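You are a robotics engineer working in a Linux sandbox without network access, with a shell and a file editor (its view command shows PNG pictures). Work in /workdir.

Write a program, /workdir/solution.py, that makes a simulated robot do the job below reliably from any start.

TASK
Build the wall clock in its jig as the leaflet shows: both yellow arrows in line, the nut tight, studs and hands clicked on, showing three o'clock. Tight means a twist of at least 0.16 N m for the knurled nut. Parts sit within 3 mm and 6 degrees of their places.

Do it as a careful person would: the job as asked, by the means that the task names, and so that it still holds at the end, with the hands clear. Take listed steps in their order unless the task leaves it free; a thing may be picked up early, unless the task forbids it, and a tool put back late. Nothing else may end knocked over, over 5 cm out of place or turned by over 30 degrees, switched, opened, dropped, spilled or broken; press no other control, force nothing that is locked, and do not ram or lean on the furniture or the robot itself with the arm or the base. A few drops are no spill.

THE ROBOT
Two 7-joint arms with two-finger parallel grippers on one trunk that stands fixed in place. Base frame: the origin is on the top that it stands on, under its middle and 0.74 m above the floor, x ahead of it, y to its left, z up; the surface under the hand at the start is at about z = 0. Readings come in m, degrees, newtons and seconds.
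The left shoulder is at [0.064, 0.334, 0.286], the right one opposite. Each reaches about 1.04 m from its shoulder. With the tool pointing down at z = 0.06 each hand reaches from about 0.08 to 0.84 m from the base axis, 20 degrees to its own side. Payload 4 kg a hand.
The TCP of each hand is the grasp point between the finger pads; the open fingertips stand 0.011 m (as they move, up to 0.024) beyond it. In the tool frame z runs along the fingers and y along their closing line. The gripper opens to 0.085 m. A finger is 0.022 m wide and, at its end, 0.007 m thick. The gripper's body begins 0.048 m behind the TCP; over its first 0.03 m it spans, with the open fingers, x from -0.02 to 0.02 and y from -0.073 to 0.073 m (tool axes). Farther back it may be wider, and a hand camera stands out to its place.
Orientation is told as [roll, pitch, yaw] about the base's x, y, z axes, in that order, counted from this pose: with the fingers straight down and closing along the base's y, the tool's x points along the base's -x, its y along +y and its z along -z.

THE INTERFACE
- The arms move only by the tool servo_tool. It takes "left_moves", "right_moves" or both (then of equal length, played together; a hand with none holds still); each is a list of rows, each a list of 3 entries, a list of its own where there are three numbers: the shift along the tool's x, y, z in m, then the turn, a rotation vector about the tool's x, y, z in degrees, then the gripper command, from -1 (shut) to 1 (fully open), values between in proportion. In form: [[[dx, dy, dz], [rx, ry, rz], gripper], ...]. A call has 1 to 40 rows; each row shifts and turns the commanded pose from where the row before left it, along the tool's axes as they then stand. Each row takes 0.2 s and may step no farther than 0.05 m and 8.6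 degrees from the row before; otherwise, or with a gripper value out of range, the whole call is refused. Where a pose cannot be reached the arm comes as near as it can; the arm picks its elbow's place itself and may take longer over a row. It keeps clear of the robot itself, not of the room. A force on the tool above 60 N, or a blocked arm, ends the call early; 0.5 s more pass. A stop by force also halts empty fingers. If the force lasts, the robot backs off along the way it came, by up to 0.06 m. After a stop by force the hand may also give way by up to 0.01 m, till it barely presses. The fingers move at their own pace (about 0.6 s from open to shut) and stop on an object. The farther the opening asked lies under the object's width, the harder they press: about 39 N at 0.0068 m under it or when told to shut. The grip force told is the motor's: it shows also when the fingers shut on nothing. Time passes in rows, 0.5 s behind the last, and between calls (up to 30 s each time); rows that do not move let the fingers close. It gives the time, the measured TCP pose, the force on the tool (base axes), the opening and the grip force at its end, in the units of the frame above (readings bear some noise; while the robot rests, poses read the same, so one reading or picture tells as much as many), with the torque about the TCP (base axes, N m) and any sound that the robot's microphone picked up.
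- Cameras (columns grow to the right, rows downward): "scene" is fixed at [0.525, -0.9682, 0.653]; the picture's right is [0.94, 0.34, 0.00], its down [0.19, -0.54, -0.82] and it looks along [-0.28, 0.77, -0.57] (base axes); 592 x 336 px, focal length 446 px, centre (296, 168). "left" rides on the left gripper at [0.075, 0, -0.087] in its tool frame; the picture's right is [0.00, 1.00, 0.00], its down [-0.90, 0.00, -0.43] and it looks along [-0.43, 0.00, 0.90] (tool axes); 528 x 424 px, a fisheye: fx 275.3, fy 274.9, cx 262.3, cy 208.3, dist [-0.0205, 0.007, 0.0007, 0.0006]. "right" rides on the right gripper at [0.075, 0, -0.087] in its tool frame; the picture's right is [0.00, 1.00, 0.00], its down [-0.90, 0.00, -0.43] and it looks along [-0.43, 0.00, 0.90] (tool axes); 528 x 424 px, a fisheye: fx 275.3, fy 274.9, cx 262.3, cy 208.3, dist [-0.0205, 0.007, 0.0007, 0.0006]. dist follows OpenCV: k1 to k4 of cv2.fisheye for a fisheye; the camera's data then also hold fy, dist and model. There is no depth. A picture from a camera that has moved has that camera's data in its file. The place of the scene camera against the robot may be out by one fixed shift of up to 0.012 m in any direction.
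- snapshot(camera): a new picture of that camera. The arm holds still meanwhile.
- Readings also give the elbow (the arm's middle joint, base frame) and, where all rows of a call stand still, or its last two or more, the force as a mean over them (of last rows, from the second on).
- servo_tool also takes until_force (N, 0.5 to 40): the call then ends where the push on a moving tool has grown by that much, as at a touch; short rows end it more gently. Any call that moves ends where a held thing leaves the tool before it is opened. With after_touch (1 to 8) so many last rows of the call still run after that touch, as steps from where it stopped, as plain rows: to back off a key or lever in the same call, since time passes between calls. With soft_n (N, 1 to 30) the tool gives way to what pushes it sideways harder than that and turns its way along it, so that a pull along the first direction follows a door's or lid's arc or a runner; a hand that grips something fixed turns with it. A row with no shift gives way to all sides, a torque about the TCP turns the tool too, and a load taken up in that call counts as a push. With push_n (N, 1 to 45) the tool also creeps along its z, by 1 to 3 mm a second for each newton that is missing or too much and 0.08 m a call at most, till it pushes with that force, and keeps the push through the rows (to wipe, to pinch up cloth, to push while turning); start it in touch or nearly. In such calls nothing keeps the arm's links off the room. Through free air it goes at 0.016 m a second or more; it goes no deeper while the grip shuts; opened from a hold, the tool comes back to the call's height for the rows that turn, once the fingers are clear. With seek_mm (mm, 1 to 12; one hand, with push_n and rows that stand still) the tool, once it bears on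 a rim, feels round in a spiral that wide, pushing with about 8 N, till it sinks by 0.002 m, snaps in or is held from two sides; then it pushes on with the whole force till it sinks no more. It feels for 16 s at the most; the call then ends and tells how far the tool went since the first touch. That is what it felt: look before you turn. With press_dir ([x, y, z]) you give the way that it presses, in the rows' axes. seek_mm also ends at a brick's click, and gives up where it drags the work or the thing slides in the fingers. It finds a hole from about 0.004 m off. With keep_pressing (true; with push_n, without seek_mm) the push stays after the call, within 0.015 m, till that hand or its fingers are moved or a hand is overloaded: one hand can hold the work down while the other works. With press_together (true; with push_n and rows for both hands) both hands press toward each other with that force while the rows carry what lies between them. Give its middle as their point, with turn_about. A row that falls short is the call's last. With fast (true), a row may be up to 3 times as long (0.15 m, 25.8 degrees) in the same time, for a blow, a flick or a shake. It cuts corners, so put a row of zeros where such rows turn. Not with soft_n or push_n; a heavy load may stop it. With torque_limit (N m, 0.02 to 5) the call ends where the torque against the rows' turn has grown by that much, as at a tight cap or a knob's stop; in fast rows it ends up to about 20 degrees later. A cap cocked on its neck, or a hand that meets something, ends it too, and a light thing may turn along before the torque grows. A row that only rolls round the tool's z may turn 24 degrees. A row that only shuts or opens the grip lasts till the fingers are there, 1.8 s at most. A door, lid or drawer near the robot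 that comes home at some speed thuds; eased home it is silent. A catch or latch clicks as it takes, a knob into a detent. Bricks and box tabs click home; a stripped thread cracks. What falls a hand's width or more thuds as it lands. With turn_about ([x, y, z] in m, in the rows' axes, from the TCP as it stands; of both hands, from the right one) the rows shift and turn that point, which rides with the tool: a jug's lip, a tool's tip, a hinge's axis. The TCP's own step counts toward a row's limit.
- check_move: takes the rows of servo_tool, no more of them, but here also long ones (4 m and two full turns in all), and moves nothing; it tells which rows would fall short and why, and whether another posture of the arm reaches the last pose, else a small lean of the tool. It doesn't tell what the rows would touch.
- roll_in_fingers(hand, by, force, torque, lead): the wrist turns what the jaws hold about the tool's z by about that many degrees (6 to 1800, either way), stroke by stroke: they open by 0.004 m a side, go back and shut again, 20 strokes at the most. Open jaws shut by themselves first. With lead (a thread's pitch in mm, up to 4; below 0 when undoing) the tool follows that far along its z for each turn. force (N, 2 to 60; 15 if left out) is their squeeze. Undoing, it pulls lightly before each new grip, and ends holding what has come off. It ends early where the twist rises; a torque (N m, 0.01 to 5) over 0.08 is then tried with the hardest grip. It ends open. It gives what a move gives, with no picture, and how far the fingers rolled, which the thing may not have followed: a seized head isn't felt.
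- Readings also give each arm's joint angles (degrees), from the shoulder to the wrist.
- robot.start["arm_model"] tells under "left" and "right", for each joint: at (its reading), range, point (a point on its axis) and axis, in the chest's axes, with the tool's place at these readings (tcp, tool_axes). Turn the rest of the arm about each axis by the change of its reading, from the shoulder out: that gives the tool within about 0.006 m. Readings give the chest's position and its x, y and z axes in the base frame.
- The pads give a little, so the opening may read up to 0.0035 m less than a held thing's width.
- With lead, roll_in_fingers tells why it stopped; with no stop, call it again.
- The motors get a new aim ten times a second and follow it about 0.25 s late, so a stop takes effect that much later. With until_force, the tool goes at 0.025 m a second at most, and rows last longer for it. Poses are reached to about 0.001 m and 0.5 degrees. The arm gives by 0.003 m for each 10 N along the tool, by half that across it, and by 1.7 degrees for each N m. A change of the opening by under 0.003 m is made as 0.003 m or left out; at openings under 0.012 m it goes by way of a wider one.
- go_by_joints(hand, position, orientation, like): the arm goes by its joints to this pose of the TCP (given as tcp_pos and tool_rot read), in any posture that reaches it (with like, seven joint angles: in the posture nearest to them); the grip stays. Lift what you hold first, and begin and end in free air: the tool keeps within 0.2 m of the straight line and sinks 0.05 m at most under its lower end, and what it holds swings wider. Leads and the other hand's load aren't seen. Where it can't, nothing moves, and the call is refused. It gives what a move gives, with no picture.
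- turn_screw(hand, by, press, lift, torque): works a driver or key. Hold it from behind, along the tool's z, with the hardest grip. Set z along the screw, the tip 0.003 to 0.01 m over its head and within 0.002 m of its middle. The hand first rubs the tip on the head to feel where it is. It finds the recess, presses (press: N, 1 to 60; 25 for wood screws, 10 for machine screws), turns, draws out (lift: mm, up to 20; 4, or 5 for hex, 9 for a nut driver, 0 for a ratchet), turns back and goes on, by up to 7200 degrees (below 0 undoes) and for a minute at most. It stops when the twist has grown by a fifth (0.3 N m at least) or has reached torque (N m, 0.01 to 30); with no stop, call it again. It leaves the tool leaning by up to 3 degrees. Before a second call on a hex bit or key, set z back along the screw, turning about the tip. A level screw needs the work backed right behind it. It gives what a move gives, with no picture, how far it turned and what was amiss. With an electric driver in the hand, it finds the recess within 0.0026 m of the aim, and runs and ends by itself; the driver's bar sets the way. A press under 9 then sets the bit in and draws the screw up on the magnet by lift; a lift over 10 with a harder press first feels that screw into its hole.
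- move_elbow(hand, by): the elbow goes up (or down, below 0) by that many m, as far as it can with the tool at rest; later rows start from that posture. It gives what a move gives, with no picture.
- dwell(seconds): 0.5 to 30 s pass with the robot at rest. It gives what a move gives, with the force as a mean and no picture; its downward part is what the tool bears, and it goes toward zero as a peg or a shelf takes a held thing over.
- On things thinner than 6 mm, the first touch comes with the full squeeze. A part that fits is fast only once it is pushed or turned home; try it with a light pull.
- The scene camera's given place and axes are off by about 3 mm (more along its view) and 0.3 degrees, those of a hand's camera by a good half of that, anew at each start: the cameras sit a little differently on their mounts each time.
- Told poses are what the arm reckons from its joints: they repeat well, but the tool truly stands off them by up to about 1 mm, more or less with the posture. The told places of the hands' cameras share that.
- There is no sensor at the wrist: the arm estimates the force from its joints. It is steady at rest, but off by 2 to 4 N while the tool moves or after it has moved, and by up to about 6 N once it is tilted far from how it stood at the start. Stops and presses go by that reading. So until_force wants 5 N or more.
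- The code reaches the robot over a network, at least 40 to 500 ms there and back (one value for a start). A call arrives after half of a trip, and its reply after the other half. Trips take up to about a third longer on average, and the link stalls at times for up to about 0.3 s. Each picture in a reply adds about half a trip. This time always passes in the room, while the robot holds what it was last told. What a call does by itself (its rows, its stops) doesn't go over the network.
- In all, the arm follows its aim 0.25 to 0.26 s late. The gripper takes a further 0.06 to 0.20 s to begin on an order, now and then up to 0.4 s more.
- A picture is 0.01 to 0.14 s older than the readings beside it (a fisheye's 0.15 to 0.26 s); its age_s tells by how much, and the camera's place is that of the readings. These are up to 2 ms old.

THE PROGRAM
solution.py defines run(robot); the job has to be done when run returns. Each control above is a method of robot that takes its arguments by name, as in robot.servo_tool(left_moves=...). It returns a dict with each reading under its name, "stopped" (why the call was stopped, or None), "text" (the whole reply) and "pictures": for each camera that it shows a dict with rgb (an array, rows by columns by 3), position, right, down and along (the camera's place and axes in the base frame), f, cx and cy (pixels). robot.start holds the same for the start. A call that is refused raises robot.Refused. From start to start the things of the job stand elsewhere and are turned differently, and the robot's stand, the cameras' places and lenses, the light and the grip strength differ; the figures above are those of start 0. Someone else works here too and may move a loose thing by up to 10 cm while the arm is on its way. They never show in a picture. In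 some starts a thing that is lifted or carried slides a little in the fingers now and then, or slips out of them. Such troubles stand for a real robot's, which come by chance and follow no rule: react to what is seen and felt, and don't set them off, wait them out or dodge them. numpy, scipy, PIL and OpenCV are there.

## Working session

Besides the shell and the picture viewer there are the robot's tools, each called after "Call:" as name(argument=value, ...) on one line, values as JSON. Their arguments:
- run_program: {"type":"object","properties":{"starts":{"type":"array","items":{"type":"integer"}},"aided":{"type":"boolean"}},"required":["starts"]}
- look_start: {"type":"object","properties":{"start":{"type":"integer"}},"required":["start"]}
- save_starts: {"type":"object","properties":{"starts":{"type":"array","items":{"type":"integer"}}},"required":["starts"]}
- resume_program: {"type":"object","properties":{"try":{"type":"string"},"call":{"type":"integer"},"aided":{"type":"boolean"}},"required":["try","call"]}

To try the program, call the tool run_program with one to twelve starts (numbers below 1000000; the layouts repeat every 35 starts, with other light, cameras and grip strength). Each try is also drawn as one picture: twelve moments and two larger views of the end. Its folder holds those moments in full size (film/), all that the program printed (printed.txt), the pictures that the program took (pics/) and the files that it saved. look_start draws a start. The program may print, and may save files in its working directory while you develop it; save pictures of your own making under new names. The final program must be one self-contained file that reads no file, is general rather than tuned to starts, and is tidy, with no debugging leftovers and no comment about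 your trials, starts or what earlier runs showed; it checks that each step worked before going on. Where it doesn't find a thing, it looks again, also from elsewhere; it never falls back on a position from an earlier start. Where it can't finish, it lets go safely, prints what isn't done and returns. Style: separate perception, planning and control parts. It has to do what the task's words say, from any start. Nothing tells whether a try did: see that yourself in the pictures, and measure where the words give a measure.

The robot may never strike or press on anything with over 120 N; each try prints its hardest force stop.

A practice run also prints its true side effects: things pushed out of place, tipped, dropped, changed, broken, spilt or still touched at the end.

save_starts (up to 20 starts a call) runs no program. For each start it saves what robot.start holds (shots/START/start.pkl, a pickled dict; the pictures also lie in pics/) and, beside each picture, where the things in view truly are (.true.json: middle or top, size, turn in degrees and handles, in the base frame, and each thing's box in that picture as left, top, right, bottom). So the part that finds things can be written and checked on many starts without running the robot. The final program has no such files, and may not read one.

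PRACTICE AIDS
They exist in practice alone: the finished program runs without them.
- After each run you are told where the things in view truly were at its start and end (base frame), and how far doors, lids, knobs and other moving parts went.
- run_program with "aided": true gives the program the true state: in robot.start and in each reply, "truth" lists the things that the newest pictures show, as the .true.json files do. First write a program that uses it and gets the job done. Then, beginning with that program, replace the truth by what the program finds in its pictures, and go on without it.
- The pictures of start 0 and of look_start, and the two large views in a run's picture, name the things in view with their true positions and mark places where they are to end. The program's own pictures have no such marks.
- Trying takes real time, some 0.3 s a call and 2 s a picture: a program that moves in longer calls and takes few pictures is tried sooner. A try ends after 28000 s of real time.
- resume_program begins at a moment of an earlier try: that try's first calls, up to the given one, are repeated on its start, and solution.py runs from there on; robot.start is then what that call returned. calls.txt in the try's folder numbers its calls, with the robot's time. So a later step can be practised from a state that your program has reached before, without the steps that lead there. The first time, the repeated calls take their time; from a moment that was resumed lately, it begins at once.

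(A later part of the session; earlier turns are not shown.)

```bash
cd /workdir; cat src/20_models.py src/65_grasps.py
```

```text
# ======================================================================================
# Models (sizes in mm; every shape has z up and x toward its arrow, hanger or tip)
# ======================================================================================

POCKET_FLOOR, DISC_LEVEL, SHAFT_TOP = 40.0, 52.0, 91.0
MOVEMENT_HEIGHT = 16.0
DISC_RADIUS, DISC_THICKNESS = 90.0, 14.0
HOUR_RING, ARROW_RING = 74.0, 55.0
PEG_RING = [80.1 * direction(angle)[:2] for angle in range(0, 360, 60)]
HOUR_SPOTS = {hour: HOUR_RING * direction(-30.0 * hour) for hour in range(1, 13)}
RACK_SPOTS = [(x, y) for x in (-42, 0, 42) for y in (-63, -21, 21, 63)]
WASHER_PEGS = [(-40, 52), (-40, 0), (-40, -52)]
HAND_PEGS = [(3, 39), (45, 39)]

JIG = Shape([cylinder(90, (0, 5.2), sides=48), box((-51.5, 51.5), (-51.5, 51.5), (6, POCKET_FLOOR)),
             box((51, 124), (-19.7, 19.7), (0, 38.6)),
             *[box(x, y, (POCKET_FLOOR, 47)) for x, y in [
                 ((-34, -31), (-31, 31)), ((-31, 31), (-34, -31)), ((-31, 31), (31, 34)),
                 ((31, 34), (-31, -14)), ((31, 34), (14, 31))]],
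             box((-11, 11), (89, 111), (0, 3)), box((-11, 11), (-111, -89), (0, 3)),
             cylinder(5, (3, 6), (0, 100), sides=12), cylinder(5, (3, 6), (0, -100), sides=12),
             *[cylinder(5.75, (6, 52), spot, sides=16) for spot in PEG_RING]],
            marks=[([(98.9, -13.8), (120.8, 0), (98.9, 13.8)], 39.3, 1),
                   ([(95.3, -18), (123.3, -18), (123.3, 18), (95.3, 18)], 39.1, 1)], spacing=3)
TRAY = Shape([box((-65, 65), (-75, 75), (0, 8)), box((-8, 58), (-2, 6), (8, 18)),
              *[cylinder(8, (8, 18), spot, sides=16) for spot in WASHER_PEGS],
              *[cylinder(4, (18, 24), spot, sides=12) for spot in WASHER_PEGS],
              *[cylinder(5, (8, 18), spot, sides=12) for spot in HAND_PEGS]], spacing=3)
RACK = Shape([box((-57, 57), (-78, 78), (0, 12))], holes=RACK_SPOTS, spacing=3)
PEDESTAL = Shape([cylinder(60, (0, 50))], spacing=10)
LEAFLET = Shape([box((0, 1), (-202.5, 202.5), (22, 312))], spacing=8)
LEAFLET_LEAN = 30.0

# Room that the arms keep out of: the table, the leaflet's stand, and all behind it or far beside it.
TABLE = Shape([box((-2000, 2000), (-2000, 2000), (-100, 0))], spacing=5000)
LEAFLET_STAND = Shape([box((-3, 200), (-210, 210), (18, 320))], spacing=5000)
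BACK_WALL = Shape([box((222, 900), (-2000, 2000), (0, 2000))], spacing=5000)
SIDE_WALL = Shape([box((-2000, 2000), (745, 1500), (0, 2000))], spacing=5000)
UNSEEN = Shape([box((200, 2000), (-2000, 2000), (0, 300))], spacing=5000)

MOVEMENT = Shape([Prism([(27.8, -26.3), (27.8, 26.3), (26.3, 27.8), (-26.3, 27.8), (-27.8, 26.3), (-27.8, -26.3),
                         (-26.3, -27.8), (26.3, -27.8)], 1.2, 15.2), box((28, 46), (-10, 10), (3, 4.5)),
                  cylinder(5, (MOVEMENT_HEIGHT, 35), sides=16), cylinder(3.1, (35, 43.5), sides=12),
                  cylinder(1.4, (43.5, 51), sides=8)])
SHAFT = Shape(MOVEMENT.solids[2:], spacing=0.7)
DISC = Shape([cylinder(DISC_RADIUS, (0, DISC_THICKNESS), sides=72)], holes=[spot[:2] for spot in HOUR_SPOTS.values()],
             spacing=1.3)
RUBBER_WASHER = Shape([cylinder(13, (0, 2))], marks=[(circle(5.5)[::-1], 2, 1)])
STEEL_WASHER = Shape([cylinder(11.4, (0, 1.6))], marks=[(circle(5.3)[::-1], 1.6, 1)])
NUT = Shape([cylinder(11.7, (0, 7))], marks=[(circle(4.8)[::-1], 7, 1)], creases=0.0)


def stud(radius, height, creases, tone=None):
    return Shape([cylinder(radius, (0, height), tone=tone), cylinder(2.9, (-5, 0), tone="one", sides=12),
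                  cylinder(1.9, (-6.5, -5), tone="one", sides=8)], spacing=1, creases=creases)


def clock_hand(length, shoulder, half_width):
    blade = [(5, -3.1), (shoulder, -half_width), (length, 0), (shoulder, half_width), (5, 3.1)]
    return Shape([cylinder(7, (0, 7), tone="one"), Prism(blade, 0, 1.5, "one")])


GOLD_STUD = stud(8.7, 8.5, 0.0)
WHITE_STUD = stud(5.9, 9.0, 0.4, "one")
HOUR_HAND = clock_hand(47, 33, 5.6)
MINUTE_HAND = clock_hand(66, 46, 4.1)


def ramp(value, nil, full):
    return np.clip((value - nil) / (full - nil), 0.0, 1.0)


def whiteness(colour):
    return colour.min(-1)


def redness(colour):
    return 0.4 * (colour[..., 0] - colour[..., 1])


def relative_chroma(colour):
    """How colourful each spot is beside its surroundings, whose light a grey thing throws back."""
    chroma = colour.max(-1) - colour.min(-1)
    return chroma / np.maximum(0.7, cv2.blur(chroma, (41, 41)))


def is_white(colour):
    return ramp(relative_chroma(colour), 0.85, 0.6)


def is_steel(colour):
    return ramp(relative_chroma(colour), 0.96, 0.82)


def is_brass(colour):
    return ramp(colour @ [-1.0, 2.0, -1.0], 0.25, 0.45) * ramp(colour @ [1.0, -1.0, 0.0], -0.2, 0.0)


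def is_red(colour):
    return ramp(colour @ [1.0, -1.0, 0.0], 0.55, 0.85) * ramp(colour @ [0.0, 1.0, -1.0], -0.4, -0.1)


class Finish(typing.NamedTuple):
    """How a surface looks. In a picture (log of r, g, b), the tint rises toward it and the hue is 1 on it."""
    tint: typing.Callable = None
    hue: typing.Callable = None


PLAIN, METAL, WHITE = Finish(), Finish(None, is_steel), Finish(whiteness, is_white)
BRASS, RED = Finish(None, is_brass), Finish(redness, is_red)


class Kind:
    """A sort of part; least_score is how well pictures must bear it out."""

    def __init__(self, name, shape, count, finish, least_score, spins=False, two_sided=False):
        self.name, self.shape, self.count, self.finish, self.least_score = name, shape, count, finish, least_score
        self.spins, self.two_sided = spins, two_sided
        self.middle = (shape.low + np.minimum(shape.high, [1.0, 1.0, MOVEMENT_HEIGHT * MM])) / 2
        self.radius = float(np.linalg.norm(shape.vertices() - self.middle, axis=1).max())
        self.feet = np.vstack([shape.points, shape.points * [0.6, 0.6, 1.0]])

    def is_steady(self, rotation):
        """Whether a part can lie like this without leaning on anything."""
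        on_rim_and_pin = self.shape is GOLD_STUD and abs(angle_between(rotation[:, 2], Z) - 45) < 1
        return np.abs(rotation[2]).max() > 0.9999 or abs(rotation[2, 2]) < 0.01 or on_rim_and_pin

    def turn_between(self, pose, other):
        """The angle between two poses, as far as it shows on such a part."""
        angle = angle_between(pose.axis, other.axis) if self.spins else pose.gap(other)[1]
        return min(angle, 180.0 - angle) if self.two_sided else angle


MOVEMENT_KIND = Kind("movement", MOVEMENT, 1, PLAIN, 0.38)
DISC_KIND = Kind("disc", DISC, 1, PLAIN, 0.55)
RUBBER_KIND = Kind("rubber washer", RUBBER_WASHER, 1, RED, 0.42, spins=True, two_sided=True)
STEEL_KIND = Kind("steel washer", STEEL_WASHER, 1, METAL, 0.41, spins=True, two_sided=True)
NUT_KIND = Kind("knurled nut", NUT, 1, BRASS, 0.33, spins=True, two_sided=True)
GOLD_KIND = Kind("gold stud", GOLD_STUD, 4, BRASS, 0.27, spins=True)
WHITE_KIND = Kind("white stud", WHITE_STUD, 8, WHITE, 0.28, spins=True)
HOUR_KIND = Kind("hour hand", HOUR_HAND, 1, WHITE, 0.44)
MINUTE_KIND = Kind("minute hand", MINUTE_HAND, 1, WHITE, 0.42)
STUD_KINDS, HAND_KINDS, WASHER_KINDS = [GOLD_KIND, WHITE_KIND], [MINUTE_KIND, HOUR_KIND], [RUBBER_KIND, STEEL_KIND]
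SMALL_KINDS = [MOVEMENT_KIND, *HAND_KINDS, NUT_KIND, *WASHER_KINDS, *STUD_KINDS]

# The robot's hand, in its tool frame.
DOWN = np.diag([-1.0, 1.0, -1.0])
FULL_OPENING = 0.085
PAD_HALF_WIDTH = 0.011
MOUNT = Pose([0.075, 0, -0.0873], orthonormal(np.array([[0, 1, 0], [-0.903, 0, -0.4297], [-0.4297, 0, 0.903]]).T))
FISHEYE_FIELD = 1.02
CLEAR_EDGE = 0.15


def fingertip(opening):
    """How far the fingertips stand beyond the TCP."""
    return float(np.interp(opening / MM, [0, 12, 20, 30, 45, 60, 72, 85], [23.8, 24.1, 24.0, 23.3, 21.5, 18.8, 15.4, 10.9])) * MM


def finger_solids(opening, inner=0.0, outer=0.0):
    """Pads and knuckles; the pads are grown toward each other and sideways by so many mm."""
    gap, tip = opening / 2 / MM, fingertip(opening) / MM
    solids = []
    for side in (-1, 1):
        for half_width, (near, far), z in [(11 + outer, (-inner, 7.5 + outer), (tip - 37.5, tip)),
                                           (16 + outer, (0, 18 + outer), (tip - 45, tip - 35)),
                                           (20 + outer, (-8, 32 + outer), (tip - 62, tip - 45))]:
            solids.append(box((-half_width, half_width), sorted([side * (gap + near), side * (gap + far)]), z))
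    return solids


def palm_solids(opening, margin=0.0):
    half_span = max(66.0, opening / 2 / MM + 32)
    blocks = [((-20, 20), (-half_span, half_span), (-100, fingertip(opening) / MM - 62)),
              ((-32, 32), (-40, 40), (-100, -70)), ((-42, 42), (-43, 43), (-170, -100)),
              ((40, 102), (-22, 22), (-122, -80)), ((-62, -35), (-28, 28), (-122, -85)),
              ((40, 86), (-46, 46), (-168, -138))]
    return [box(*[(low - margin, high + margin) for low, high in block]) for block in blocks]


def hand_outline(opening):
    """What of the own hand hides things from its camera."""
    palm = box((-22, 22), (-75, 75), (-100, fingertip(opening) / MM - 62))
    return Shape([*finger_solids(opening, 0.8, 1.0), palm], spacing=50)


def upright(points, radius):
    """A round bar between two points (m), as a shape with its pose."""
    low, high = np.array(points, float)
    length = np.linalg.norm(high - low) / MM
    return Shape([cylinder(radius, (0, length), sides=12)], spacing=500), Pose(low, shortest_turn(Z, high - low))


# What stands on the table as part of the robot's trunk: the mast and the arms' feet.
TRUNK = [(Shape([cylinder(49, (0, 42), sides=16), cylinder(28, (42, 90), sides=8),
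                 box((-122, 72), (-32, 32), (88, 127))], spacing=500), Pose()),
         upright([(0.02, 0, 0.11), (-0.1, 0, 0.6)], 24),
         upright([(0.06, 0.33, 0), (0.06, 0.33, 0.2)], 49), upright([(0.06, -0.33, 0), (0.06, -0.33, 0.2)], 49)]


# ======================================================================================
# Planning: grasps and places
# ======================================================================================

STAND_OFF = 0.045
LIFT = 0.05
SHOVE = 0.018
PAD_CLEARANCE = 0.8 * MM
MAX_LEAN, MAX_INCLINE = 63.0, 36.0
TOPPLING = 55
JIG_SHADOW = 0.12


class Grip:
    """A way to hold a part: closing lines, the width along them, and a patch for the pads to cover (mm)."""

    def __init__(self, lines, width, patch, least_cover, squeeze=99.0, cost=0.0):
        self.lines, self.width, self.patch = lines, width * MM, np.array(patch) * MM
        self.least_cover, self.clench, self.cost = least_cover, max(0.0, width - squeeze) * MM, cost
        self.centre = self.patch.mean(0)


def along_axis(low, high):
    return np.linspace(low * Z, high * Z, 19)


def across_axis(radius, height):
    return [np.r_[spot, height] for share in (0.5, 1.0) for spot in circle(radius * share, sides=10)]


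AROUND = [direction(angle) for angle in range(0, 360, 15)]
END_GRIP = Grip([Z, -Z], 15.5, across_axis(2.2, 1.25), 0.95, cost=1.0)
HUB_GRIPS = [Grip([direction(angle) for angle in (90, 270, 75, 105, 255, 285)], 14.0, along_axis(1, 7), 0.55),
             Grip([Z, -Z], 7.0, across_axis(6, 3.5), 0.3, cost=0.5)]
GRIPS = {MOVEMENT_KIND: [Grip(AROUND[::6], 55.6, along_axis(8, 16), 0.75, squeeze=18)],
         RUBBER_KIND: [Grip(AROUND, 26.0, along_axis(-3, 2), 0.15, squeeze=3)],
         STEEL_KIND: [Grip(AROUND, 22.8, along_axis(-3.6, 1.6), 0.1, squeeze=3)],
         NUT_KIND: [Grip(AROUND, 23.2, along_axis(1.5, 7), 0.6, squeeze=3)],
         GOLD_KIND: [Grip(AROUND, 17.6, along_axis(0, 9), 0.4), END_GRIP],
         WHITE_KIND: [Grip(AROUND, 11.8, along_axis(0, 9), 0.4), END_GRIP],
         HOUR_KIND: HUB_GRIPS, MINUTE_KIND: HUB_GRIPS}


class Grasp:
    """The tool's pose in a part's frame, and the room (m) that each open pad leaves."""

    def __init__(self, grip, tool, spare):
        self.grip, self.tool, self.spare = grip, tool, spare
        self.opening = grip.width + 2 * spare
        self.probes = hand_probes(self.opening, 0.8 if spare > 1.9 * MM else 0.0, spare / MM)

    @property
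    def slant(self):
        return angle_between(-self.tool.axis, Z)

    def pad_corners(self):
        """The corners of the open fingertips, in the part's frame."""
        return self.tool.apply([[x * PAD_HALF_WIDTH, side * (self.opening / 2 + y), fingertip(self.grip.width)]
                                for x in (-1, 1) for side in (-1, 1) for y in (0.0, 7.5 * MM)])


def backed(tool, distance):
    return tool.shifted(-tool.axis * distance)


def tidy_pose(kind, pose):
    """The same pose of a round part with its upper face as z and its y axis level."""
    if kind.two_sided and pose.tilt > 90:
        pose = pose @ Pose(2 * kind.middle, turn(X, 180))
    return Pose(pose.p, turn(Z, heading(pose.axis)) @ turn(Y, pose.tilt)) if kind.spins else pose


class Load:
    """A part in a hand, with its pose in the tool frame."""

    def __init__(self, kind, grasp, pose):
        """The pads have centred the part and squared it to their closing line."""
        self.kind, self.grasp = kind, grasp
        centre = pose.apply(grasp.grip.centre)
        self.place(pose.turned(shortest_turn(pose.R @ grasp.tool.R[:, 1], Y), centre).shifted(-centre[1] * Y))

    def place(self, pose):
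        self.pose, self.grasp = pose, Grasp(self.grasp.grip, pose.inverse(), self.grasp.spare)


class Seat:
    """A part's place in the clock: on the jig for the movement, else on the movement or the disc.

    In mm from the seat: the pads stay above floor, and below catch a part can no longer miss its way.
    The tool slants by no more than slant.
    """

    LIMITS = {MOVEMENT_KIND: (8.5, 2.5, 15), DISC_KIND: (0.0, 0.0, 0), RUBBER_KIND: (-7.0, 16.0, 60),
              STEEL_KIND: (-7.0, 6.0, 60), NUT_KIND: (1.0, 9.0, 3), GOLD_KIND: (2.0, 4.0, 15),
              WHITE_KIND: (2.0, 4.0, 15), HOUR_KIND: (1.0, 4.0, 15), MINUTE_KIND: (1.0, 4.0, 15)}

    def __init__(self, scene, kind, offset, yaw=0.0, name=None):
        self.scene, self.kind, self.name = scene, kind, name or kind.name
        self.offset = Pose.level(np.array(offset) * MM, yaw)
        floor, catch, self.slant = self.LIMITS[kind]
        self.floor, self.catch = floor * MM, catch * MM
        self.on_shaft = kind is not MOVEMENT_KIND and kind not in STUD_KINDS
        self.clicks = kind in STUD_KINDS + HAND_KINDS

    @property
    def pose(self):
        if self.kind is MOVEMENT_KIND:
            return self.scene.jig @ self.offset
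        pose = Pose(Z * DISC_LEVEL * MM, self.scene.jig.R) if self.kind is DISC_KIND else self.scene.base.pose @ self.offset
        return Pose([*self.scene.shaft.p[:2], pose.p[2]], pose.R) if self.on_shaft else pose

    @property
    def clearance(self):
        """How high over the seat the held part begins to feel its way down."""
        if self.on_shaft:
            return (SHAFT_TOP + 3) * MM - self.pose.p[2]
        return 0.012 if self.kind is MOVEMENT_KIND else 0.009

    @property
    def hover(self):
< truncated lines 323-371 >
...elf.part.middle * [1.0, 1.0, 0.0]
        standing = [pose.apply(shape.vertices()) for shape, pose in scene.fixtures + TRUNK]
        standing += [part.middle[None] for part in scene.loose if part.pose.p[2] < 0.02]
        standing += [scene.leaflet.apply([[0.0, side * 0.15, 0.0] for side in (-1, 1)])]
        table = cv2.convexHull(np.vstack(standing)[:, :2].astype(np.float32))
        ticks = np.arange(-0.45, 0.45, 0.02)
        spots = np.stack(np.meshgrid(ticks, ticks, [0.0]), -1).reshape(-1, 3) + scene.jig.p
        spots = spots[[cv2.pointPolygonTest(table, tuple(spot[:2]), False) > 0 for spot in spots]]
        stays = self.tilt is not None and self.part.pose.tilt - self.tilt > 20 and self.part.middle[2] < 0.02
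        spots = np.vstack([here, spots]) if stays else spots[apart(spots, here) > 0.04]
        room = np.min([shape.distance(pose.local(spots + Z * height)) for height in (0.005, 0.055)
                       for shape, pose in scene.bodies(but=self.part)[1:]], 0) - self.part.kind.radius
        free = (room > 0.008) & (apart(spots, scene.jig.p) > JIG_SHADOW + 0.03) & (spots[:, 0] > 0.1)
        cost = apart(spots, here) + 0.5 * apart(spots, scene.jig.p) + 15 * np.maximum(0.0, 0.03 - room)
        chosen = []
        for spot in spots[free][np.argsort(cost[free])]:
            if len(chosen) < 8 and all(apart(spot, other) > 0.06 for other in chosen):
                chosen.append(spot)
        return chosen

    def _up(self, axes):
        """The direction in the part's frame that is to point up."""
        if self.tilt is None:
            return self.now_up
        return turn(np.cross(Z, -axes[:, 2]) + 1e-9 * X, self.tilt) @ Z

    def lean(self, axes):
        up = self._up(axes)
        lean = angle_between(up, -axes[:, 2])
        return lean if lean <= MAX_LEAN and abs(angle_between(up, axes[:, 1]) - 90) <= MAX_INCLINE else None

    def tools(self, grasp):
        kind, up = self.part.kind, self._up(grasp.tool.R)
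        lowest = min((kind.shape.vertices() @ up).min(), (grasp.pad_corners() @ up).min() - 0.5 * MM)
        pose = Pose(np.zeros(3), shortest_turn(up, Z))
        pose = pose.shifted(-pose.apply(kind.middle) * [1.0, 1.0, 0.0] - Z * lowest)
        return [[Pose.level(spot, spin) @ pose @ grasp.tool for spin in range(0, 360, 20)] for spot in self.spots]


def ways_to_rest(scene, part):
    """How a part can be brought nearer to standing free and upright, the best way first."""
    tilts = [0, 90] if part.kind in STUD_KINDS else [0, TOPPLING, 90]
    return [Rest(scene, part, tilt) for tilt in [*(t for t in tilts if t == 0 or t < part.pose.tilt - 20), None]]


class Transfer:
    """Which arm takes a part with which grasp, from which posture, and to what goal."""

    def __init__(self, part, grasp, goal, arm, posture, cost):
        self.part, self.grasp, self.goal, self.arm, self.posture, self.cost = part, grasp, goal, arm, posture, cost


class GraspPlanner:
    """Chooses how a part is taken, so that it can be put where it is to go."""

    SIDES, DEPTHS = np.meshgrid(np.arange(-12, 12.1, 0.5) * MM, np.arange(-3, 8.1, 0.25) * MM)

    def __init__(self, crew):
        self.crew, self.scene = crew, crew.scene
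        self.failed = []

    def _stigma(self, tool):
        """What it costs to try much the same grasp as one that failed."""
        return 1.5 * sum(tool.gap(other)[0] < 0.012 and tool.gap(other)[1] < 25 for other in self.failed)

    @staticmethod
    def _tool_axes(pose, line):
        """The ways (in the part's frame) in which the tool may stand with its pads closing along a line."""
        up = pose.R[2]
        if abs(angle_between(up, line) - 90) > MAX_INCLINE:
            return []
        down = unit(line * (line @ up) - up)
        approaches = [turn(line, lean) @ down for lean in (0, 12, -12, 31, -31, 45, -45, 58, -58)]
        if abs(line[2]) < 0.01 and pose.tilt < 55:
            approaches = [-Z, *(approach for approach in approaches if angle_between(approach, -Z) > 6)]
        return [np.array([np.cross(line, approach), line, approach]).T for approach in approaches]

    def _place_pads(self, pose, grip, axes, floor, spare):
        """Tool poses that cover enough of a patch with the fingertips above both floors, each with its cost.

        The first covers it best; the others keep the pads as far to either side as will do.
        """
        sides, depths = self.SIDES.ravel(), self.DEPTHS.ravel()
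        patch = (grip.patch - grip.centre) @ axes
        cover = ((np.abs(patch[:, :1] - sides) < PAD_HALF_WIDTH - 2 * MM) & (patch[:, 2:] < depths)).mean(0)
        tips = grip.centre + np.outer(sides, axes[:, 0]) + np.outer(depths, axes[:, 2])
        half_span = grip.width / 2 + spare + 7.5 * MM
        ground = self.scene.ground(pose.apply(grip.centre + np.outer([-1, 1], axes[:, 1]) * (half_span - 6 * MM))).max()

        def lowest(up):
            return tips @ up - abs(axes[:, 0] @ up) * PAD_HALF_WIDTH - abs(axes[:, 1] @ up) * half_span

        good = ((lowest(Z) >= floor - 1e-6) & (lowest(pose.R[2]) + pose.p[2] >= ground + PAD_CLEARANCE - 1e-6)
                & (cover >= grip.least_cover))
        chosen = []
        for aside in (0.0, 7 * MM, -7 * MM) if good.any() else ():
            best = np.argmax(np.where(good, cover - (40 if aside else 4) * np.abs(sides - aside) - 3 * depths, -9.0))
            if all(abs(sides[best] - sides[other]) > 2.5 * MM for other in chosen):
                chosen.append(best)
        return [(2 * (1 - cover[best]) + (best != chosen[0]), Pose(tips[best] - axes[:, 2] * fingertip(grip.width), axes))
                for best in chosen]

    def _grasps(self, part, goal, spare):
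        """Grasps that suit a part and its goal, each with how awkward it is."""
        up = part.pose.R[2]
        for grip in GRIPS[part.kind]:
            for axes in (axes for line in grip.lines for axes in self._tool_axes(part.pose, line)):
                lean = goal.lean(axes)
                if lean is None:
                    continue
                sight = angle_between(axes @ MOUNT.axis, -up)
                angles = np.array([angle_between(axes[:, 2], -up) / 55, lean / (25 if isinstance(goal, Seat) else 55),
                                   (angle_between(axes[:, 1], up) - 90) / 20, max(0.0, sight - 45) / 30])
                for cost, tool in self._place_pads(part.pose, grip, axes, goal.floor, spare):
                    yield grip.cost + angles @ angles + cost, Grasp(grip, tool, spare)

    @staticmethod
    def approach(mover, part, grasp):
        """The posture from which a grasp can be made and the part lifted without touching anything; or None."""
        tool = part.pose @ grasp.tool
        way = [*(backed(tool, back * MM) for back in (0, 1.5, 8, 18, 30, 45)), tool.raised(0.02), tool.raised(LIFT)]
        if not all(mover.hand_fits(pose, 0.0, grasp.probes) for pose in way):
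            return None
        return mover.posture_for(backed(tool, STAND_OFF), [tool, tool.raised(LIFT)])

    def can_go_on(self, part):
        """Whether a hand could take a part as it lies and bring it nearer to its seat."""
        part.pose = tidy_pose(part.kind, part.pose)
        goal = Seat(self.scene, part.kind, Z * 0) if part.pose.tilt < 20 else ways_to_rest(self.scene, part)[-2]
        movers = [self.crew.planner(arm) for arm in self.crew.arms()]
        approaches = ((mover, grasp, self.approach(mover, part, grasp))
                      for _, grasp in self._grasps(part, goal, 6 * MM) for mover in movers)
        return any(isinstance(goal, Seat) or any(self.landings(mover, goal, grasp, posture))
                   for mover, grasp, posture in approaches if posture is not None)

    @staticmethod
    def landings(mover, goal, grasp, joints, useful=lambda tool: True):
        """Ways from a posture to a goal, easy ones first: the cost, the posture above it and the tool's pose."""
        start = mover.chain.forward(joints)[0]
        for rank, tools in enumerate(goal.tools(grasp)):
            options = []
            for tool in sorted(tools, key=lambda tool: start.gap(tool)[1]):
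                above = tool.raised(goal.hover)
                if len(options) < 3 and all(mover.hand_fits(pose, 0.0, grasp.probes)
                                            for pose in (tool, backed(tool, 0.02).raised(0.015), above)):
                    posture = mover.posture_for(above, [tool])
                    if posture is not None and useful(tool):
                        options.append((mover.chain.effort(joints, posture) + 0.05 * rank, posture, tool))
            yield from sorted(options, key=lambda option: option[0])

    def _best(self, part, goal, arms):
        options = [(cost + toll + self._stigma(part.pose @ grasp.tool), grasp)
                   for spare, toll in ((6 * MM, 0.0), (3.5 * MM, 0.6), (2 * MM, 1.6), (1.5 * MM, 4.0))
                   for cost, grasp in self._grasps(part, goal, spare)]
        best = None
        for arm in arms:
            mover, tried = self.crew.planner(arm, but=part), 0
            for cost, grasp in sorted(options, key=lambda o: o[0] + arm.pose.gap(part.pose @ o[1].tool)[1] / 600):
                if tried == 8 or (best and cost + self.crew.toll(arm) + 0.15 > best.cost):
                    continue
                posture = self.approach(mover, part, grasp)
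                if posture is None:
                    continue
                tried += 1
                landing = next(self.landings(mover, goal, grasp, posture), None)
                if landing and (not best or cost + self.crew.effort(arm, posture) + landing[0] < best.cost):
                    best = Transfer(part, grasp, goal, arm, posture, cost + self.crew.effort(arm, posture) + landing[0])
        return best

    def transfer(self, errands, arms=None):
        """The easiest transfer for the first errand (a part and a goal) that allows one; None if none does."""
        for part, goal in errands:
            part.pose = tidy_pose(part.kind, part.pose)
            transfer = self._best(part, goal, arms or self.crew.arms())
            if transfer is not None:
                return transfer
        return None

    def _ways_out(self, part, target):
        """The level directions in which a part can slide, those that lead to more room first."""
        points = part.pose.apply(part.kind.shape.points) + Z * 1.5 * MM
        others = self.scene.bodies(but=part)[1:]

        def inside(probes):
            return np.min([shape.distance(pose.local(probes)) for shape, pose in others], 0) < -0.7 * MM

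        points = points[~inside(points)]
        free = [way for way in AROUND if not any(inside(points + way * SHOVE * share).any() for share in (0.25, 0.6, 1))]
        around = target + np.vstack([np.array(AROUND) * far + Z * up for far in (0.012, 0.024) for up in (0.003, 0.02)])
        return sorted(free, key=lambda way: inside(around + way * SHOVE).sum())

    def stroke(self, part):
        """A way for shut fingers to push a part into more room: the arm, a posture and the tool's poses; or None."""
        target, probes = part.pose.apply(GRIPS[part.kind][0].centre), hand_probes(0.0, 1.2)
        movers = [(arm, self.crew.planner(arm, but=part)) for arm in self.crew.arms()]
        for way in self._ways_out(part, target):
            for lean, depth, aside, spin in itertools.product((0, 20, -20), (4, 1.5), (0, 6, -6), (0, 90, 180, 270)):
                axes = tool_down(heading(way) + spin, lean)
                tool = Pose(target + np.cross(Z, way) * aside * MM - axes[:, 2] * fingertip(0.0), axes)
                tool = tool.raised(target[2] - depth * MM - tool.apply(probes)[:, 2].min())
                while touches(tool.apply(probes), [part.body], 1.5 * MM):
                    tool = tool.shifted(-way * 2 * MM)
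                path = [tool.raised(STAND_OFF), tool, tool.shifted(way * (SHOVE + 3 * MM))]
                for arm, mover in movers if not self._stigma(tool) else ():
                    posture = mover.posture_for(path[0], path[1:]) if mover.hand_passes(path, 0.0, probes) else None
                    if posture is not None:
                        return arm, posture, path
        return None


class Straddle:
    """Two half open hands that straddle the disc's rim from opposite sides; the leader's camera rides inward."""

    OPENING = 0.06
    TOUCH = np.sqrt((DISC_RADIUS * MM) ** 2 - (OPENING / 2) ** 2) + PAD_HALF_WIDTH
    WIDE, BESIDE, TIGHT, HIGH = 0.03, 0.008, -0.007, 0.06
    CARRY = 0.105

    def __init__(self, leader, follower, side):
        self.arms, self.side = (leader, follower), side
        self.postures, self.cost = None, 0.0

    def tools(self, disc, gap):
        """Both tools' poses at a gap from the rim."""
        axes, height = tool_down(self.side + 180), Z * (1 * MM + fingertip(self.OPENING))
        return [disc @ Pose(sense * direction(self.side) * (self.TOUCH + gap) + height, axes) for sense in (1, -1)]

    def check(self, crew, disc, target):
        """Whether both arms can take the disc and carry it to the target; notes their first postures."""
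        def at(pose, height):
            return pose.raised(height - pose.p[2])

        stops = [(disc.pose.raised(self.HIGH), self.WIDE), (disc.pose, self.BESIDE), (at(disc.pose, self.CARRY), 0.0),
                 (at(target, self.CARRY), 0.0), (target.raised(-0.002), self.TIGHT), (target, self.BESIDE)]
        paths = list(zip(*(self.tools(pose, gap) for pose, gap in stops)))
        movers = [Mover(arm.chain, crew.scene.bodies(but=disc), hand_probes(self.OPENING, 1.5)) for arm in self.arms]
        if not all(mover.hand_fits(tool) for mover, path in zip(movers, paths) for tool in path):
            return False
        self.postures = [mover.posture_for(path[0], path[1:]) for mover, path in zip(movers, paths)]
        if any(posture is None for posture in self.postures):
            return False
        ends = [arm.chain.follow(posture, path[1:])[-1] for arm, posture, path in zip(self.arms, self.postures, paths)]
        self.cost = sum(arm.chain.strain(joints) for pair in (self.postures, ends) for arm, joints in zip(self.arms, pair))
        return not any(touches(self.arms[0].chain.limbs(first)[1], self.arms[1].chain.bodies(second)[:3], 0.075)
                       for first, second in (self.postures, ends))


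def plan_straddle(crew, disc, target):
    """The easiest way to carry the disc to its target, turning it as far toward the target's yaw as can be."""
    swing = wrap(target.yaw - disc.pose.yaw)
    for most in (90, 60, 30, 0):
        goal = Pose.level(target.p, disc.pose.yaw + np.clip(swing, -most, most))
        options = [Straddle(*arms, side) for arms in (crew.arms(), crew.arms()[::-1]) for side in range(0, 360, 10)]
        options = [option for option in options if option.check(crew, disc, goal)]
        if options:
            return min(options, key=lambda option: option.cost), goal
    return None, None
```

```bash
cd /workdir; sed -n 118,175p src/65_grasps.py; cat src/85_handling.py
```

```text
            return (SHAFT_TOP + 3) * MM - self.pose.p[2]
        return 0.012 if self.kind is MOVEMENT_KIND else 0.009

    @property
    def hover(self):
        """How high over the seat the held part is looked at."""
        return self.clearance + 0.012 if self.on_shaft else 0.035

    def lean(self, axes):
        """How far the tool leans here if it holds the part with these axes; None if it can't."""
        slant = angle_between(-axes[:, 2], Z)
        return slant if slant <= self.slant else None

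    def suits(self, grasp):
        """Whether a part can still be put in that has shifted in the fingers."""
        return grasp.slant < self.slant + 6 and grasp.pad_corners()[:, 2].min() > self.floor - 2.5 * MM

    def bears(self, part):
        """Whether a loose part stands on the seat, or over it, so that it only has to be driven home."""
        return (self.kind is not MOVEMENT_KIND and apart(part.pose.p, self.pose.p) < 3.5 * MM
                and self.kind.turn_between(part.pose, self.pose) < (15 if self.kind.spins else 5))

    def drop(self, grasp):
        """How far above the seat the part is let go, so that the pads stay clear."""
        return max(0.0, PAD_CLEARANCE - grasp.pad_corners()[:, 2].min())

    def tools(self, grasp):
        spins = range(0, 360, 20) if self.kind.spins else [0]
        return [[(self.pose @ Pose.level(np.zeros(3), spin) @ grasp.tool).raised(self.drop(grasp)) for spin in spins]]


def leaflet_steps(scene):
    """The seats in the order in which the leaflet fills them."""
    hours = sorted(HOUR_SPOTS, key=lambda hour: (hour % 3 > 0, hour % 12))
    studs = [Seat(scene, WHITE_KIND if hour % 3 else GOLD_KIND, HOUR_SPOTS[hour] + Z * DISC_THICKNESS,
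                  name=f"stud at {hour}") for hour in hours]
    return [Seat(scene, MOVEMENT_KIND, Z * POCKET_FLOOR), Seat(scene, RUBBER_KIND, Z * MOVEMENT_HEIGHT),
            Seat(scene, DISC_KIND, Z * 0), Seat(scene, STEEL_KIND, Z * DISC_THICKNESS), Seat(scene, NUT_KIND, Z * 15.3),
            *studs, Seat(scene, HOUR_KIND, Z * 24.4, yaw=-90.0), Seat(scene, MINUTE_KIND, Z * 32.2)]


class Rest:
    """Free spots on the table where a part may be left with a given tilt; with None, as it lies now."""

    hover = 0.035

    def __init__(self, scene, part, tilt):
        self.scene, self.part, self.tilt = scene, part, tilt
        self.now_up = part.pose.R[2]
        self.floor = part.kind.shape.low[2] if tilt == 0 else -1.0

    def spots(self):
        scene, here = self.scene, self.part.middle * [1.0, 1.0, 0.0]
        standing = [pose.apply(shape.vertices()) for shape, pose in scene.fixtures + TRUNK]
        standing += [part.middle[None] for part in scene.loose if part.pose.p[2] < 0.02]
        standing += [scene.leaflet.apply([[0.0, side * 0.15, 0.0] for side in (-1, 1)])]
        table = cv2.convexHull(np.vstack(standing)[:, :2].astype(np.float32))


# ======================================================================================
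# Control: handling parts
# ======================================================================================

def heard_snap(reply):
    return "snap" in reply["text"] or "click" in reply["text"]


class Handler:
    """Takes a part with one hand, and sets it down or puts it into the clock."""

    PUSH, OVERTRAVEL = 18.0, 0.018
    PECKS = [(0.0, 0.0), (1.0, 0.0), (-1.0, 0.0), (0.0, 1.0), (0.0, -1.0), (2.0, 0.0), (-2.0, 0.0)]
    PRESS_OPENINGS = {RUBBER_KIND: 0.014, STEEL_KIND: 0.014, NUT_KIND: 0.014, HOUR_KIND: 0.008, MINUTE_KIND: 0.008}
    NUT_TWIST, NUT_PITCH = 0.25, 1.0

    def __init__(self, crew):
        self.crew, self.scene, self.rig = crew, crew.scene, crew.rig
        self.planner = GraspPlanner(crew)

    def carry_out(self, transfer):
        """Takes a part and brings it to its goal. A grasp that fails isn't liked again."""
        self.planner.failed.append(transfer.part.pose @ transfer.grasp.tool)
        self._pick(transfer)
        if isinstance(transfer.goal, Seat):
            self._put_in(transfer.arm, transfer.goal)
        else:
            self._set_down(transfer.arm, [transfer.goal])
        self.planner.failed.pop()

    def shove(self, part):
        """Pushes a part that no hand can take a little way aside; tells whether there was a way to do so."""
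        stroke = self.planner.stroke(part)
        if stroke is None:
            return False
        arm, posture, (_, behind, end) = stroke
        self.planner.failed.append(behind)
        arm.set_grip(0.0)
        self.crew.go(arm, posture, [behind, end])
        part.measured = False
        if not arm.feel(behind):
            arm.feel(end, step=2 * MM)
        arm.glide(arm.aim.shifted(unit(behind.p - end.p) * 2 * MM).raised(STAND_OFF))
        return True

    def _pick(self, transfer):
        arm, part, grasp = transfer.arm, transfer.part, transfer.grasp
        arm.set_grip(grasp.opening)
        self.crew.go(arm, transfer.posture, [part.pose @ grasp.tool, (part.pose @ grasp.tool).raised(LIFT)])
        if not self.scene.confirm(part, self.crew.look(arm)):
            raise Setback(f"the {part.kind.name} isn't where it was")
        tool = part.pose @ grasp.tool
        part.measured = False
        pads = part.pose.apply(grasp.pad_corners())
        grounded = (pads[:, 2] - self.scene.ground(pads)).min() < 1.5 * MM
        arm.glide(backed(tool, STAND_OFF))
        arm.feel(tool.raised(1.5 * MM * grounded), 8.0)
        if (tool.p - arm.pose.p) @ tool.axis > (2.5 + 1.5 * grounded) * MM:
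            arm.glide(backed(tool, STAND_OFF))
            raise Setback(f"something is in the way at the {part.kind.name}")
        if grounded:
            arm.feel(tool.raised(-3.5 * MM), step=MM)
        arm.set_grip(grasp.grip.clench)
        if not arm.holds(grasp.grip.width):
            self._let_go(arm, grasp)
            raise Setback(f"the fingers missed the {part.kind.name}")
        arm.load = Load(part.kind, grasp, arm.pose.inverse() @ part.pose)
        self.scene.loose.remove(part)
        arm.glide(arm.aim.raised(LIFT))

    def _let_go(self, arm, grasp):
        """Opens the fingers and draws the hand back."""
        arm.set_grip(grasp.opening)
        arm.load = None
        arm.glide(backed(arm.aim, 0.02), backed(arm.aim, 0.02).raised(0.025))

    def _landings(self, arm, goal):
        """A few ways to a goal with the load; of rests, first those from which it can be taken further."""
        def useful(tool):
            return goal.tilt == TOPPLING or self.planner.can_go_on(Part(arm.load.kind, tool @ arm.load.pose))

        query = self.crew.planner(arm), goal, arm.load.grasp, arm.joints
        preferred = self.planner.landings(*query, useful) if isinstance(goal, Rest) else []
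        return itertools.islice(itertools.chain(preferred, self.planner.landings(*query)), 8)

    def _bring(self, arm, goals):
        """Takes the load to above the first goal that can be reached; gives the tool's pose at that goal."""
        for _, posture, tool in (landing for goal in goals for landing in self._landings(arm, goal)):
            try:
                self.crew.go(arm, posture, [tool])
            except NoWay:
                continue
            if not arm.is_laden:
                raise Setback(f"the {arm.load.kind.name} slipped out of the fingers")
            return tool
        raise Setback(f"the {arm.load.kind.name} can't be put down as it is held")

    def _set_down(self, arm, rests):
        tool, load = self._bring(arm, rests), arm.load
        arm.glide(tool.raised(0.009))
        arm.feel(tool.raised(-0.004), 5.0, MM)
        self.scene.loose.append(Part(load.kind, arm.pose @ load.pose, measured=False))
        self._let_go(arm, load.grasp)

    def _take_aim(self, arm, seat):
        """The tool's pose that puts the load on its seat, by a picture of both."""
        load, view = arm.load, self.crew.look(arm)
        fit = measure_load(view, load)
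        if fit.score > 0.8 * load.kind.least_score:
            load.place(fit.pose)
        held = arm.pose @ load.pose
        if self.scene.built and not self.scene.refit_clock(view, [(load.kind.shape, held)]):
            raise Setback("the clock doesn't show in its jig")
        if not (arm.holds(load.grasp.grip.width) and seat.suits(load.grasp)):
            raise Setback(f"the {load.kind.name} has slid in the fingers")
        target = Pose(seat.pose.p, shortest_turn(held.axis, Z) @ held.R) if load.kind.spins else seat.pose
        return target @ load.pose.inverse()

    def _put_in(self, arm, seat):
        """Puts the load on its seat and notes it as built in."""
        self._bring(arm, [seat])
        drive = self._click_in if seat.clicks else self._lower
        for _ in range(3):
            tool = self._take_aim(arm, seat)
            arm.glide(tool.raised(seat.hover), tool.raised(seat.clearance))
            outcome = drive(arm, seat, tool)
            if outcome is not None:
                break
            arm.glide(tool.raised(seat.hover))
        else:
            raise Setback(f"the {seat.name} doesn't go onto its seat")
        grasp, arm.load = arm.load.grasp, None
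        part = Part(seat.kind, arm.pose @ grasp.tool.inverse(), measured=False)
        self.scene.loose.append(part)
        if seat.kind is NUT_KIND and outcome:
            self._tighten(arm, seat, part)
        else:
            self._let_go(arm, grasp)
            self._check(arm, seat, part, outcome)

    def _lower(self, arm, seat, tool):
        """Lowers the load, trying beside a spot that blocks it. Tells whether it went on smoothly; None if not at all."""
        goal = tool.raised(seat.drop(arm.load.grasp) if seat.kind in WASHER_KINDS else -4 * MM)
        for peck in self.PECKS:
            aside = arm.pose.R @ np.r_[peck, 0.0] * [MM, MM, 0.0]
            if any(peck):
                arm.glide(arm.aim.raised(0.002), tool.shifted(aside).raised(arm.aim.p[2] + 0.002 - tool.p[2]))
            touched = arm.feel(goal.shifted(aside), step=(1 if seat.kind is NUT_KIND else 2) * MM)
            held = arm.holds(arm.load.grasp.grip.width)
            height = arm.pose.p[2] - tool.p[2]
            if not held or not touched or height < seat.catch:
                return held and height < seat.catch
        return None

    def _click_in(self, arm, seat, tool):
        """Pushes the load home. Tells whether it clicked; None if it didn't find its way in."""
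        arm.feel(tool.raised(-self.OVERTRAVEL), self.PUSH, 2 * MM)
        for _ in range(2):
            if heard_snap(self.rig.readings) or not arm.is_laden:
                break
            arm.glide(arm.pose.raised(0.003))
            arm.seek(self.PUSH, 4 if seat.kind in STUD_KINDS else 3)
        clicked = heard_snap(self.rig.readings)
        return clicked if clicked or arm.pose.p[2] - tool.p[2] < seat.catch else None

    def _build_in(self, part, pose):
        self.scene.loose.remove(part)
        self.scene.built.append(Part(part.kind, pose))

    def _sightings(self, arm, seat, part):
        """Fits for a part on its seat: from where the arm stands, then from other sides."""
        view = self.crew.look(arm)
        if self.scene.built:
            self.scene.refit_clock(view, [part.body])
        yield self.scene.find_on_seat(seat.kind, seat.pose, [view])
        for spin in (0.0, 120.0):
            views = self.crew.look_at(seat.pose.p, Finder.FROM_NEAR, 0.1, spin=spin)
            for some in (views, views[:1], views[1:]):
                yield self.scene.find_on_seat(seat.kind, seat.pose, some)

    def _check(self, arm, seat, part, felt_right):
        """Notes a part as built in if touch or sight bear that out; presses it home if it stands proud."""
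        if felt_right and seat.kind is not MOVEMENT_KIND:
            return self._build_in(part, seat.pose)
        fit = next((fit for fit in self._sightings(arm, seat, part) if fit.score > seat.kind.least_score), None)
        if fit is None:
            raise Setback(f"the {seat.name} doesn't show on its seat")
        if seat.kind is MOVEMENT_KIND:
            self._build_in(part, Pose.level([*fit.pose.p[:2], seat.pose.p[2]], fit.pose.yaw))
        else:
            part.pose = fit.pose
            self.finish(seat, part)

    def _hover_over(self, place, opening, arms=None):
        """Takes a hand to above a place on the clock, fingers down; gives the arm."""
        def moves(arm):
            for side in (0, 45, -45, 90, -90, 135, -135, 180):
                tool = Pose(place + Z * fingertip(opening), tool_down(arm.pose.yaw + side))
                yield [tool.raised(0.04), tool.raised(0.015)]

        arm, posture, move = self.crew.easiest(moves, arms, clearance=0.0)
        arm.set_grip(opening)
        self.crew.go(arm, posture, move[1:])
        self.scene.refit_clock(self.crew.look(arm))
        return arm

    def finish(self, seat, part):
        """Brings home a part that already stands on its seat."""
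        part.measured = seat.on_shaft
        if seat.kind is NUT_KIND:
            arm = self._hover_over(part.pose.p, 0.035, [self.crew.right])
            self._straddle_nut(arm)
            return self._tighten(arm, seat, part)
        arm = self._hover_over(part.pose.p + Z * seat.kind.shape.high[2], self.PRESS_OPENINGS.get(seat.kind, 0.0))
        self._press(arm, seat, part)

    def _press(self, arm, seat, part):
        """Sets the fingertips on a part from above, and notes it as built in if it is then down on its seat."""
        top = seat.kind.shape.high[2] + fingertip(self.PRESS_OPENINGS.get(seat.kind, 0.0))
        home = Pose(seat.pose.p + Z * top, tool_down(arm.pose.yaw))
        arm.glide(home.raised(0.03), home.raised(max(0.0, part.pose.p[2] - seat.pose.p[2]) + 0.008))
        arm.feel(home.raised(-self.OVERTRAVEL), self.PUSH if seat.clicks else Arm.TOUCH, 1.5 * MM)
        proud = arm.pose.p[2] - home.p[2]
        arm.glide(home.raised(0.04))
        if abs(proud) > 2.5 * MM:
            part.measured = seat.on_shaft and proud > 0
            raise Setback(f"the {seat.name} isn't felt down on its seat")
        self._build_in(part, seat.pose)

    def _straddle_nut(self, arm):
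        """Sets the open fingers on either side of the nut, just above the disc."""
        tip = self.scene.base.pose.p + Z * (DISC_THICKNESS + 1.8) * MM
        tool = Pose(tip + Z * fingertip(GRIPS[NUT_KIND][0].width), tool_down(arm.pose.yaw))
        arm.glide(tool.raised(max(0.0, arm.pose.p[2] - tool.p[2])), tool)

    def _tighten(self, arm, seat, part):
        """Runs the nut down its thread until the twist rises, and feels whether it is down."""
        part.pose, part.measured = seat.pose.raised(0.006), True
        for _ in range(10):
            if arm.roll(360, self.NUT_TWIST, self.NUT_PITCH):
                break
            self.scene.refit_clock(self.crew.look(arm), [part.body])
            self._straddle_nut(arm)
        else:
            part.measured = False
            raise Setback("the nut doesn't get tight")
        arm.glide(arm.pose.raised(0.03))
        arm.set_grip(self.PRESS_OPENINGS[NUT_KIND])
        self.scene.refit_clock(self.crew.look(arm), [part.body])
        self._press(arm, seat, part)

    def recover(self):
        """Gets the hands clear after a setback, and sets down what they still hold."""
        for arm in self.crew.arms():
            if arm.pose.p[2] < 0.15:
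                arm.move([arm.aim.raised(0.03)], 0.02)
            if arm.load is None:
                continue
            part = Part(arm.load.kind, arm.pose @ arm.load.pose, measured=False)
            if not arm.is_laden:
                arm.set_grip(0.0)
            if arm.is_laden:
                self._set_down(arm, [rest for rest in ways_to_rest(self.scene, part)
                                     if rest.tilt is None or rest.lean(arm.load.grasp.tool.R) is not None])
            else:
                part.pose = part.pose.raised(self.scene.ground(part.pose.p[None])[0] + 0.005 - part.pose.p[2])
                self.scene.loose.append(part)
                arm.load = None


class DiscCarrier:
    """Carries the disc between both hands, for it is wider than the fingers open."""

    def __init__(self, crew):
        self.crew, self.scene, self.rig = crew, crew.scene, crew.rig
        self.straddle = None

    def _play(self, paths, **options):
        """Moves both tools along their paths of poses, in step."""
        moves = {f"{arm.hand}_moves": [arm.rows(a, b, 1)[0] for a, b in zip(path, path[1:])]
                 for arm, path in zip(self.straddle.arms, paths)}
        stopped = self.rig.call("servo_tool", **moves, **options)["stopped"]
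        for arm, path in zip(self.straddle.arms, paths):
            arm.note_aim(arm.aim @ path[0].inverse() @ path[-1])
        return stopped

    def _reach(self, disc, gap, rows, **options):
        """Sets the hands at a gap from the rim."""
        return self._play([[arm.aim.toward(tool, share) for share in np.linspace(0, 1, rows + 1)]
                           for arm, tool in zip(self.straddle.arms, self.straddle.tools(disc, gap))], **options)

    def _shift(self, start, goal, step, **options):
        """Moves the held disc from one pose to another; gives where it should now be."""
        leader = self.straddle.arms[0]
        distance, angle = start.gap(goal)
        way = [start.toward(goal, share) for share in np.linspace(0, 1, min(39, int(max(distance / step, angle / 3))) + 2)]
        holds = [start.inverse() @ arm.pose for arm in self.straddle.arms]
        if self._play([[pose @ hold for pose in way] for hold in holds], **options) and not options:
            raise Setback("the disc met something on its way")
        return leader.pose @ holds[0].inverse()

    def _see(self, guess):
        """The disc's pose in the leader's picture, near a guess."""
        view = self.crew.look(self.straddle.arms[0])
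        fit = fit_outline(DISC, guess, [view], (3, 3, 3), (2, 2, 2), reaches=(8, 6, 4, 3, 2, 1.5, 1.5))
        if fit.score < DISC_KIND.least_score or fit.pose.tilt > 6:
            raise Setback("the disc isn't where it should be")
        return fit.pose

    def _approach(self, disc):
        paths = zip(self.straddle.tools(disc.pose, Straddle.BESIDE), self.straddle.tools(disc.pose, Straddle.TIGHT))
        for arm, posture, onward in zip(self.straddle.arms, self.straddle.postures, paths):
            arm.set_grip(Straddle.OPENING)
            self.crew.go(arm, posture, onward, alone=arm is self.straddle.arms[0])
        disc.pose = self._see(disc.pose)

    def _let_go(self):
        """Parts the hands, raises them and parks one."""
        arms = self.straddle.arms
        outward = unit((arms[0].pose.p - arms[1].pose.p) * [1.0, 1.0, 0.0])
        for out, up, rows in ((0.013, 0.0, 6), (0.0, 0.06, 3), (0.02, 0.0, 1)):
            self._play([[arm.pose.shifted((sense * out * outward + up * Z) * share) for share in np.linspace(0, 1, rows + 1)]
                        for arm, sense in zip(arms, (1, -1))])

    def carry(self, disc, seat):
        """Takes the disc over the shaft and down onto the jig's pegs; notes it as built in if it sits right."""
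        self.straddle, goal = plan_straddle(self.crew, disc, seat.pose)
        if self.straddle is None:
            raise Setback("the two hands can't get at the disc")
        leader = self.straddle.arms[0]
        self.scene.refit_clock(self.crew.look_at(goal.p + Z * 0.012, Finder.FROM_NEAR, arms=[leader])[0], [disc.body])
        goal = Pose(seat.pose.p, goal.R)
        disc.measured = False
        try:
            self._approach(disc)
            self._reach(disc.pose.raised(0.022), Straddle.BESIDE, 3)
            if self._reach(disc.pose, Straddle.BESIDE, 8, until_force=8.0):
                raise Setback("something is in the way beside the disc")
            self._reach(disc.pose, Straddle.TIGHT, 10)
            disc.pose = self._see(disc.pose)
            high = goal.raised(Straddle.CARRY - goal.p[2])
            for stop, step in ((disc.pose.raised(high.p[2] - disc.pose.p[2]), 0.008), (high, 0.012),
                               (goal.raised(0.022), 0.006)):
                disc.pose = self._shift(disc.pose, stop, step)
                disc.pose = self._see(disc.pose)
            disc.pose = self._shift(disc.pose, goal.raised(-0.004), 0.002, until_force=6.0)
        finally:
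            if apart(leader.pose.p, self.straddle.arms[1].pose.p) < 2 * (Straddle.TOUCH + 0.015):
                self._let_go()
        disc.pose = self._see(disc.pose)
        if abs(disc.pose.p[2] - seat.pose.p[2]) > 2 * MM or disc.pose.gap(seat.pose)[1] > 3.0:
            raise Setback("the disc doesn't sit right yet")
        self.scene.loose.remove(disc)
        self.scene.built.append(Part(DISC_KIND, Pose.level([*disc.pose.p[:2], DISC_LEVEL * MM], disc.pose.yaw)))
```

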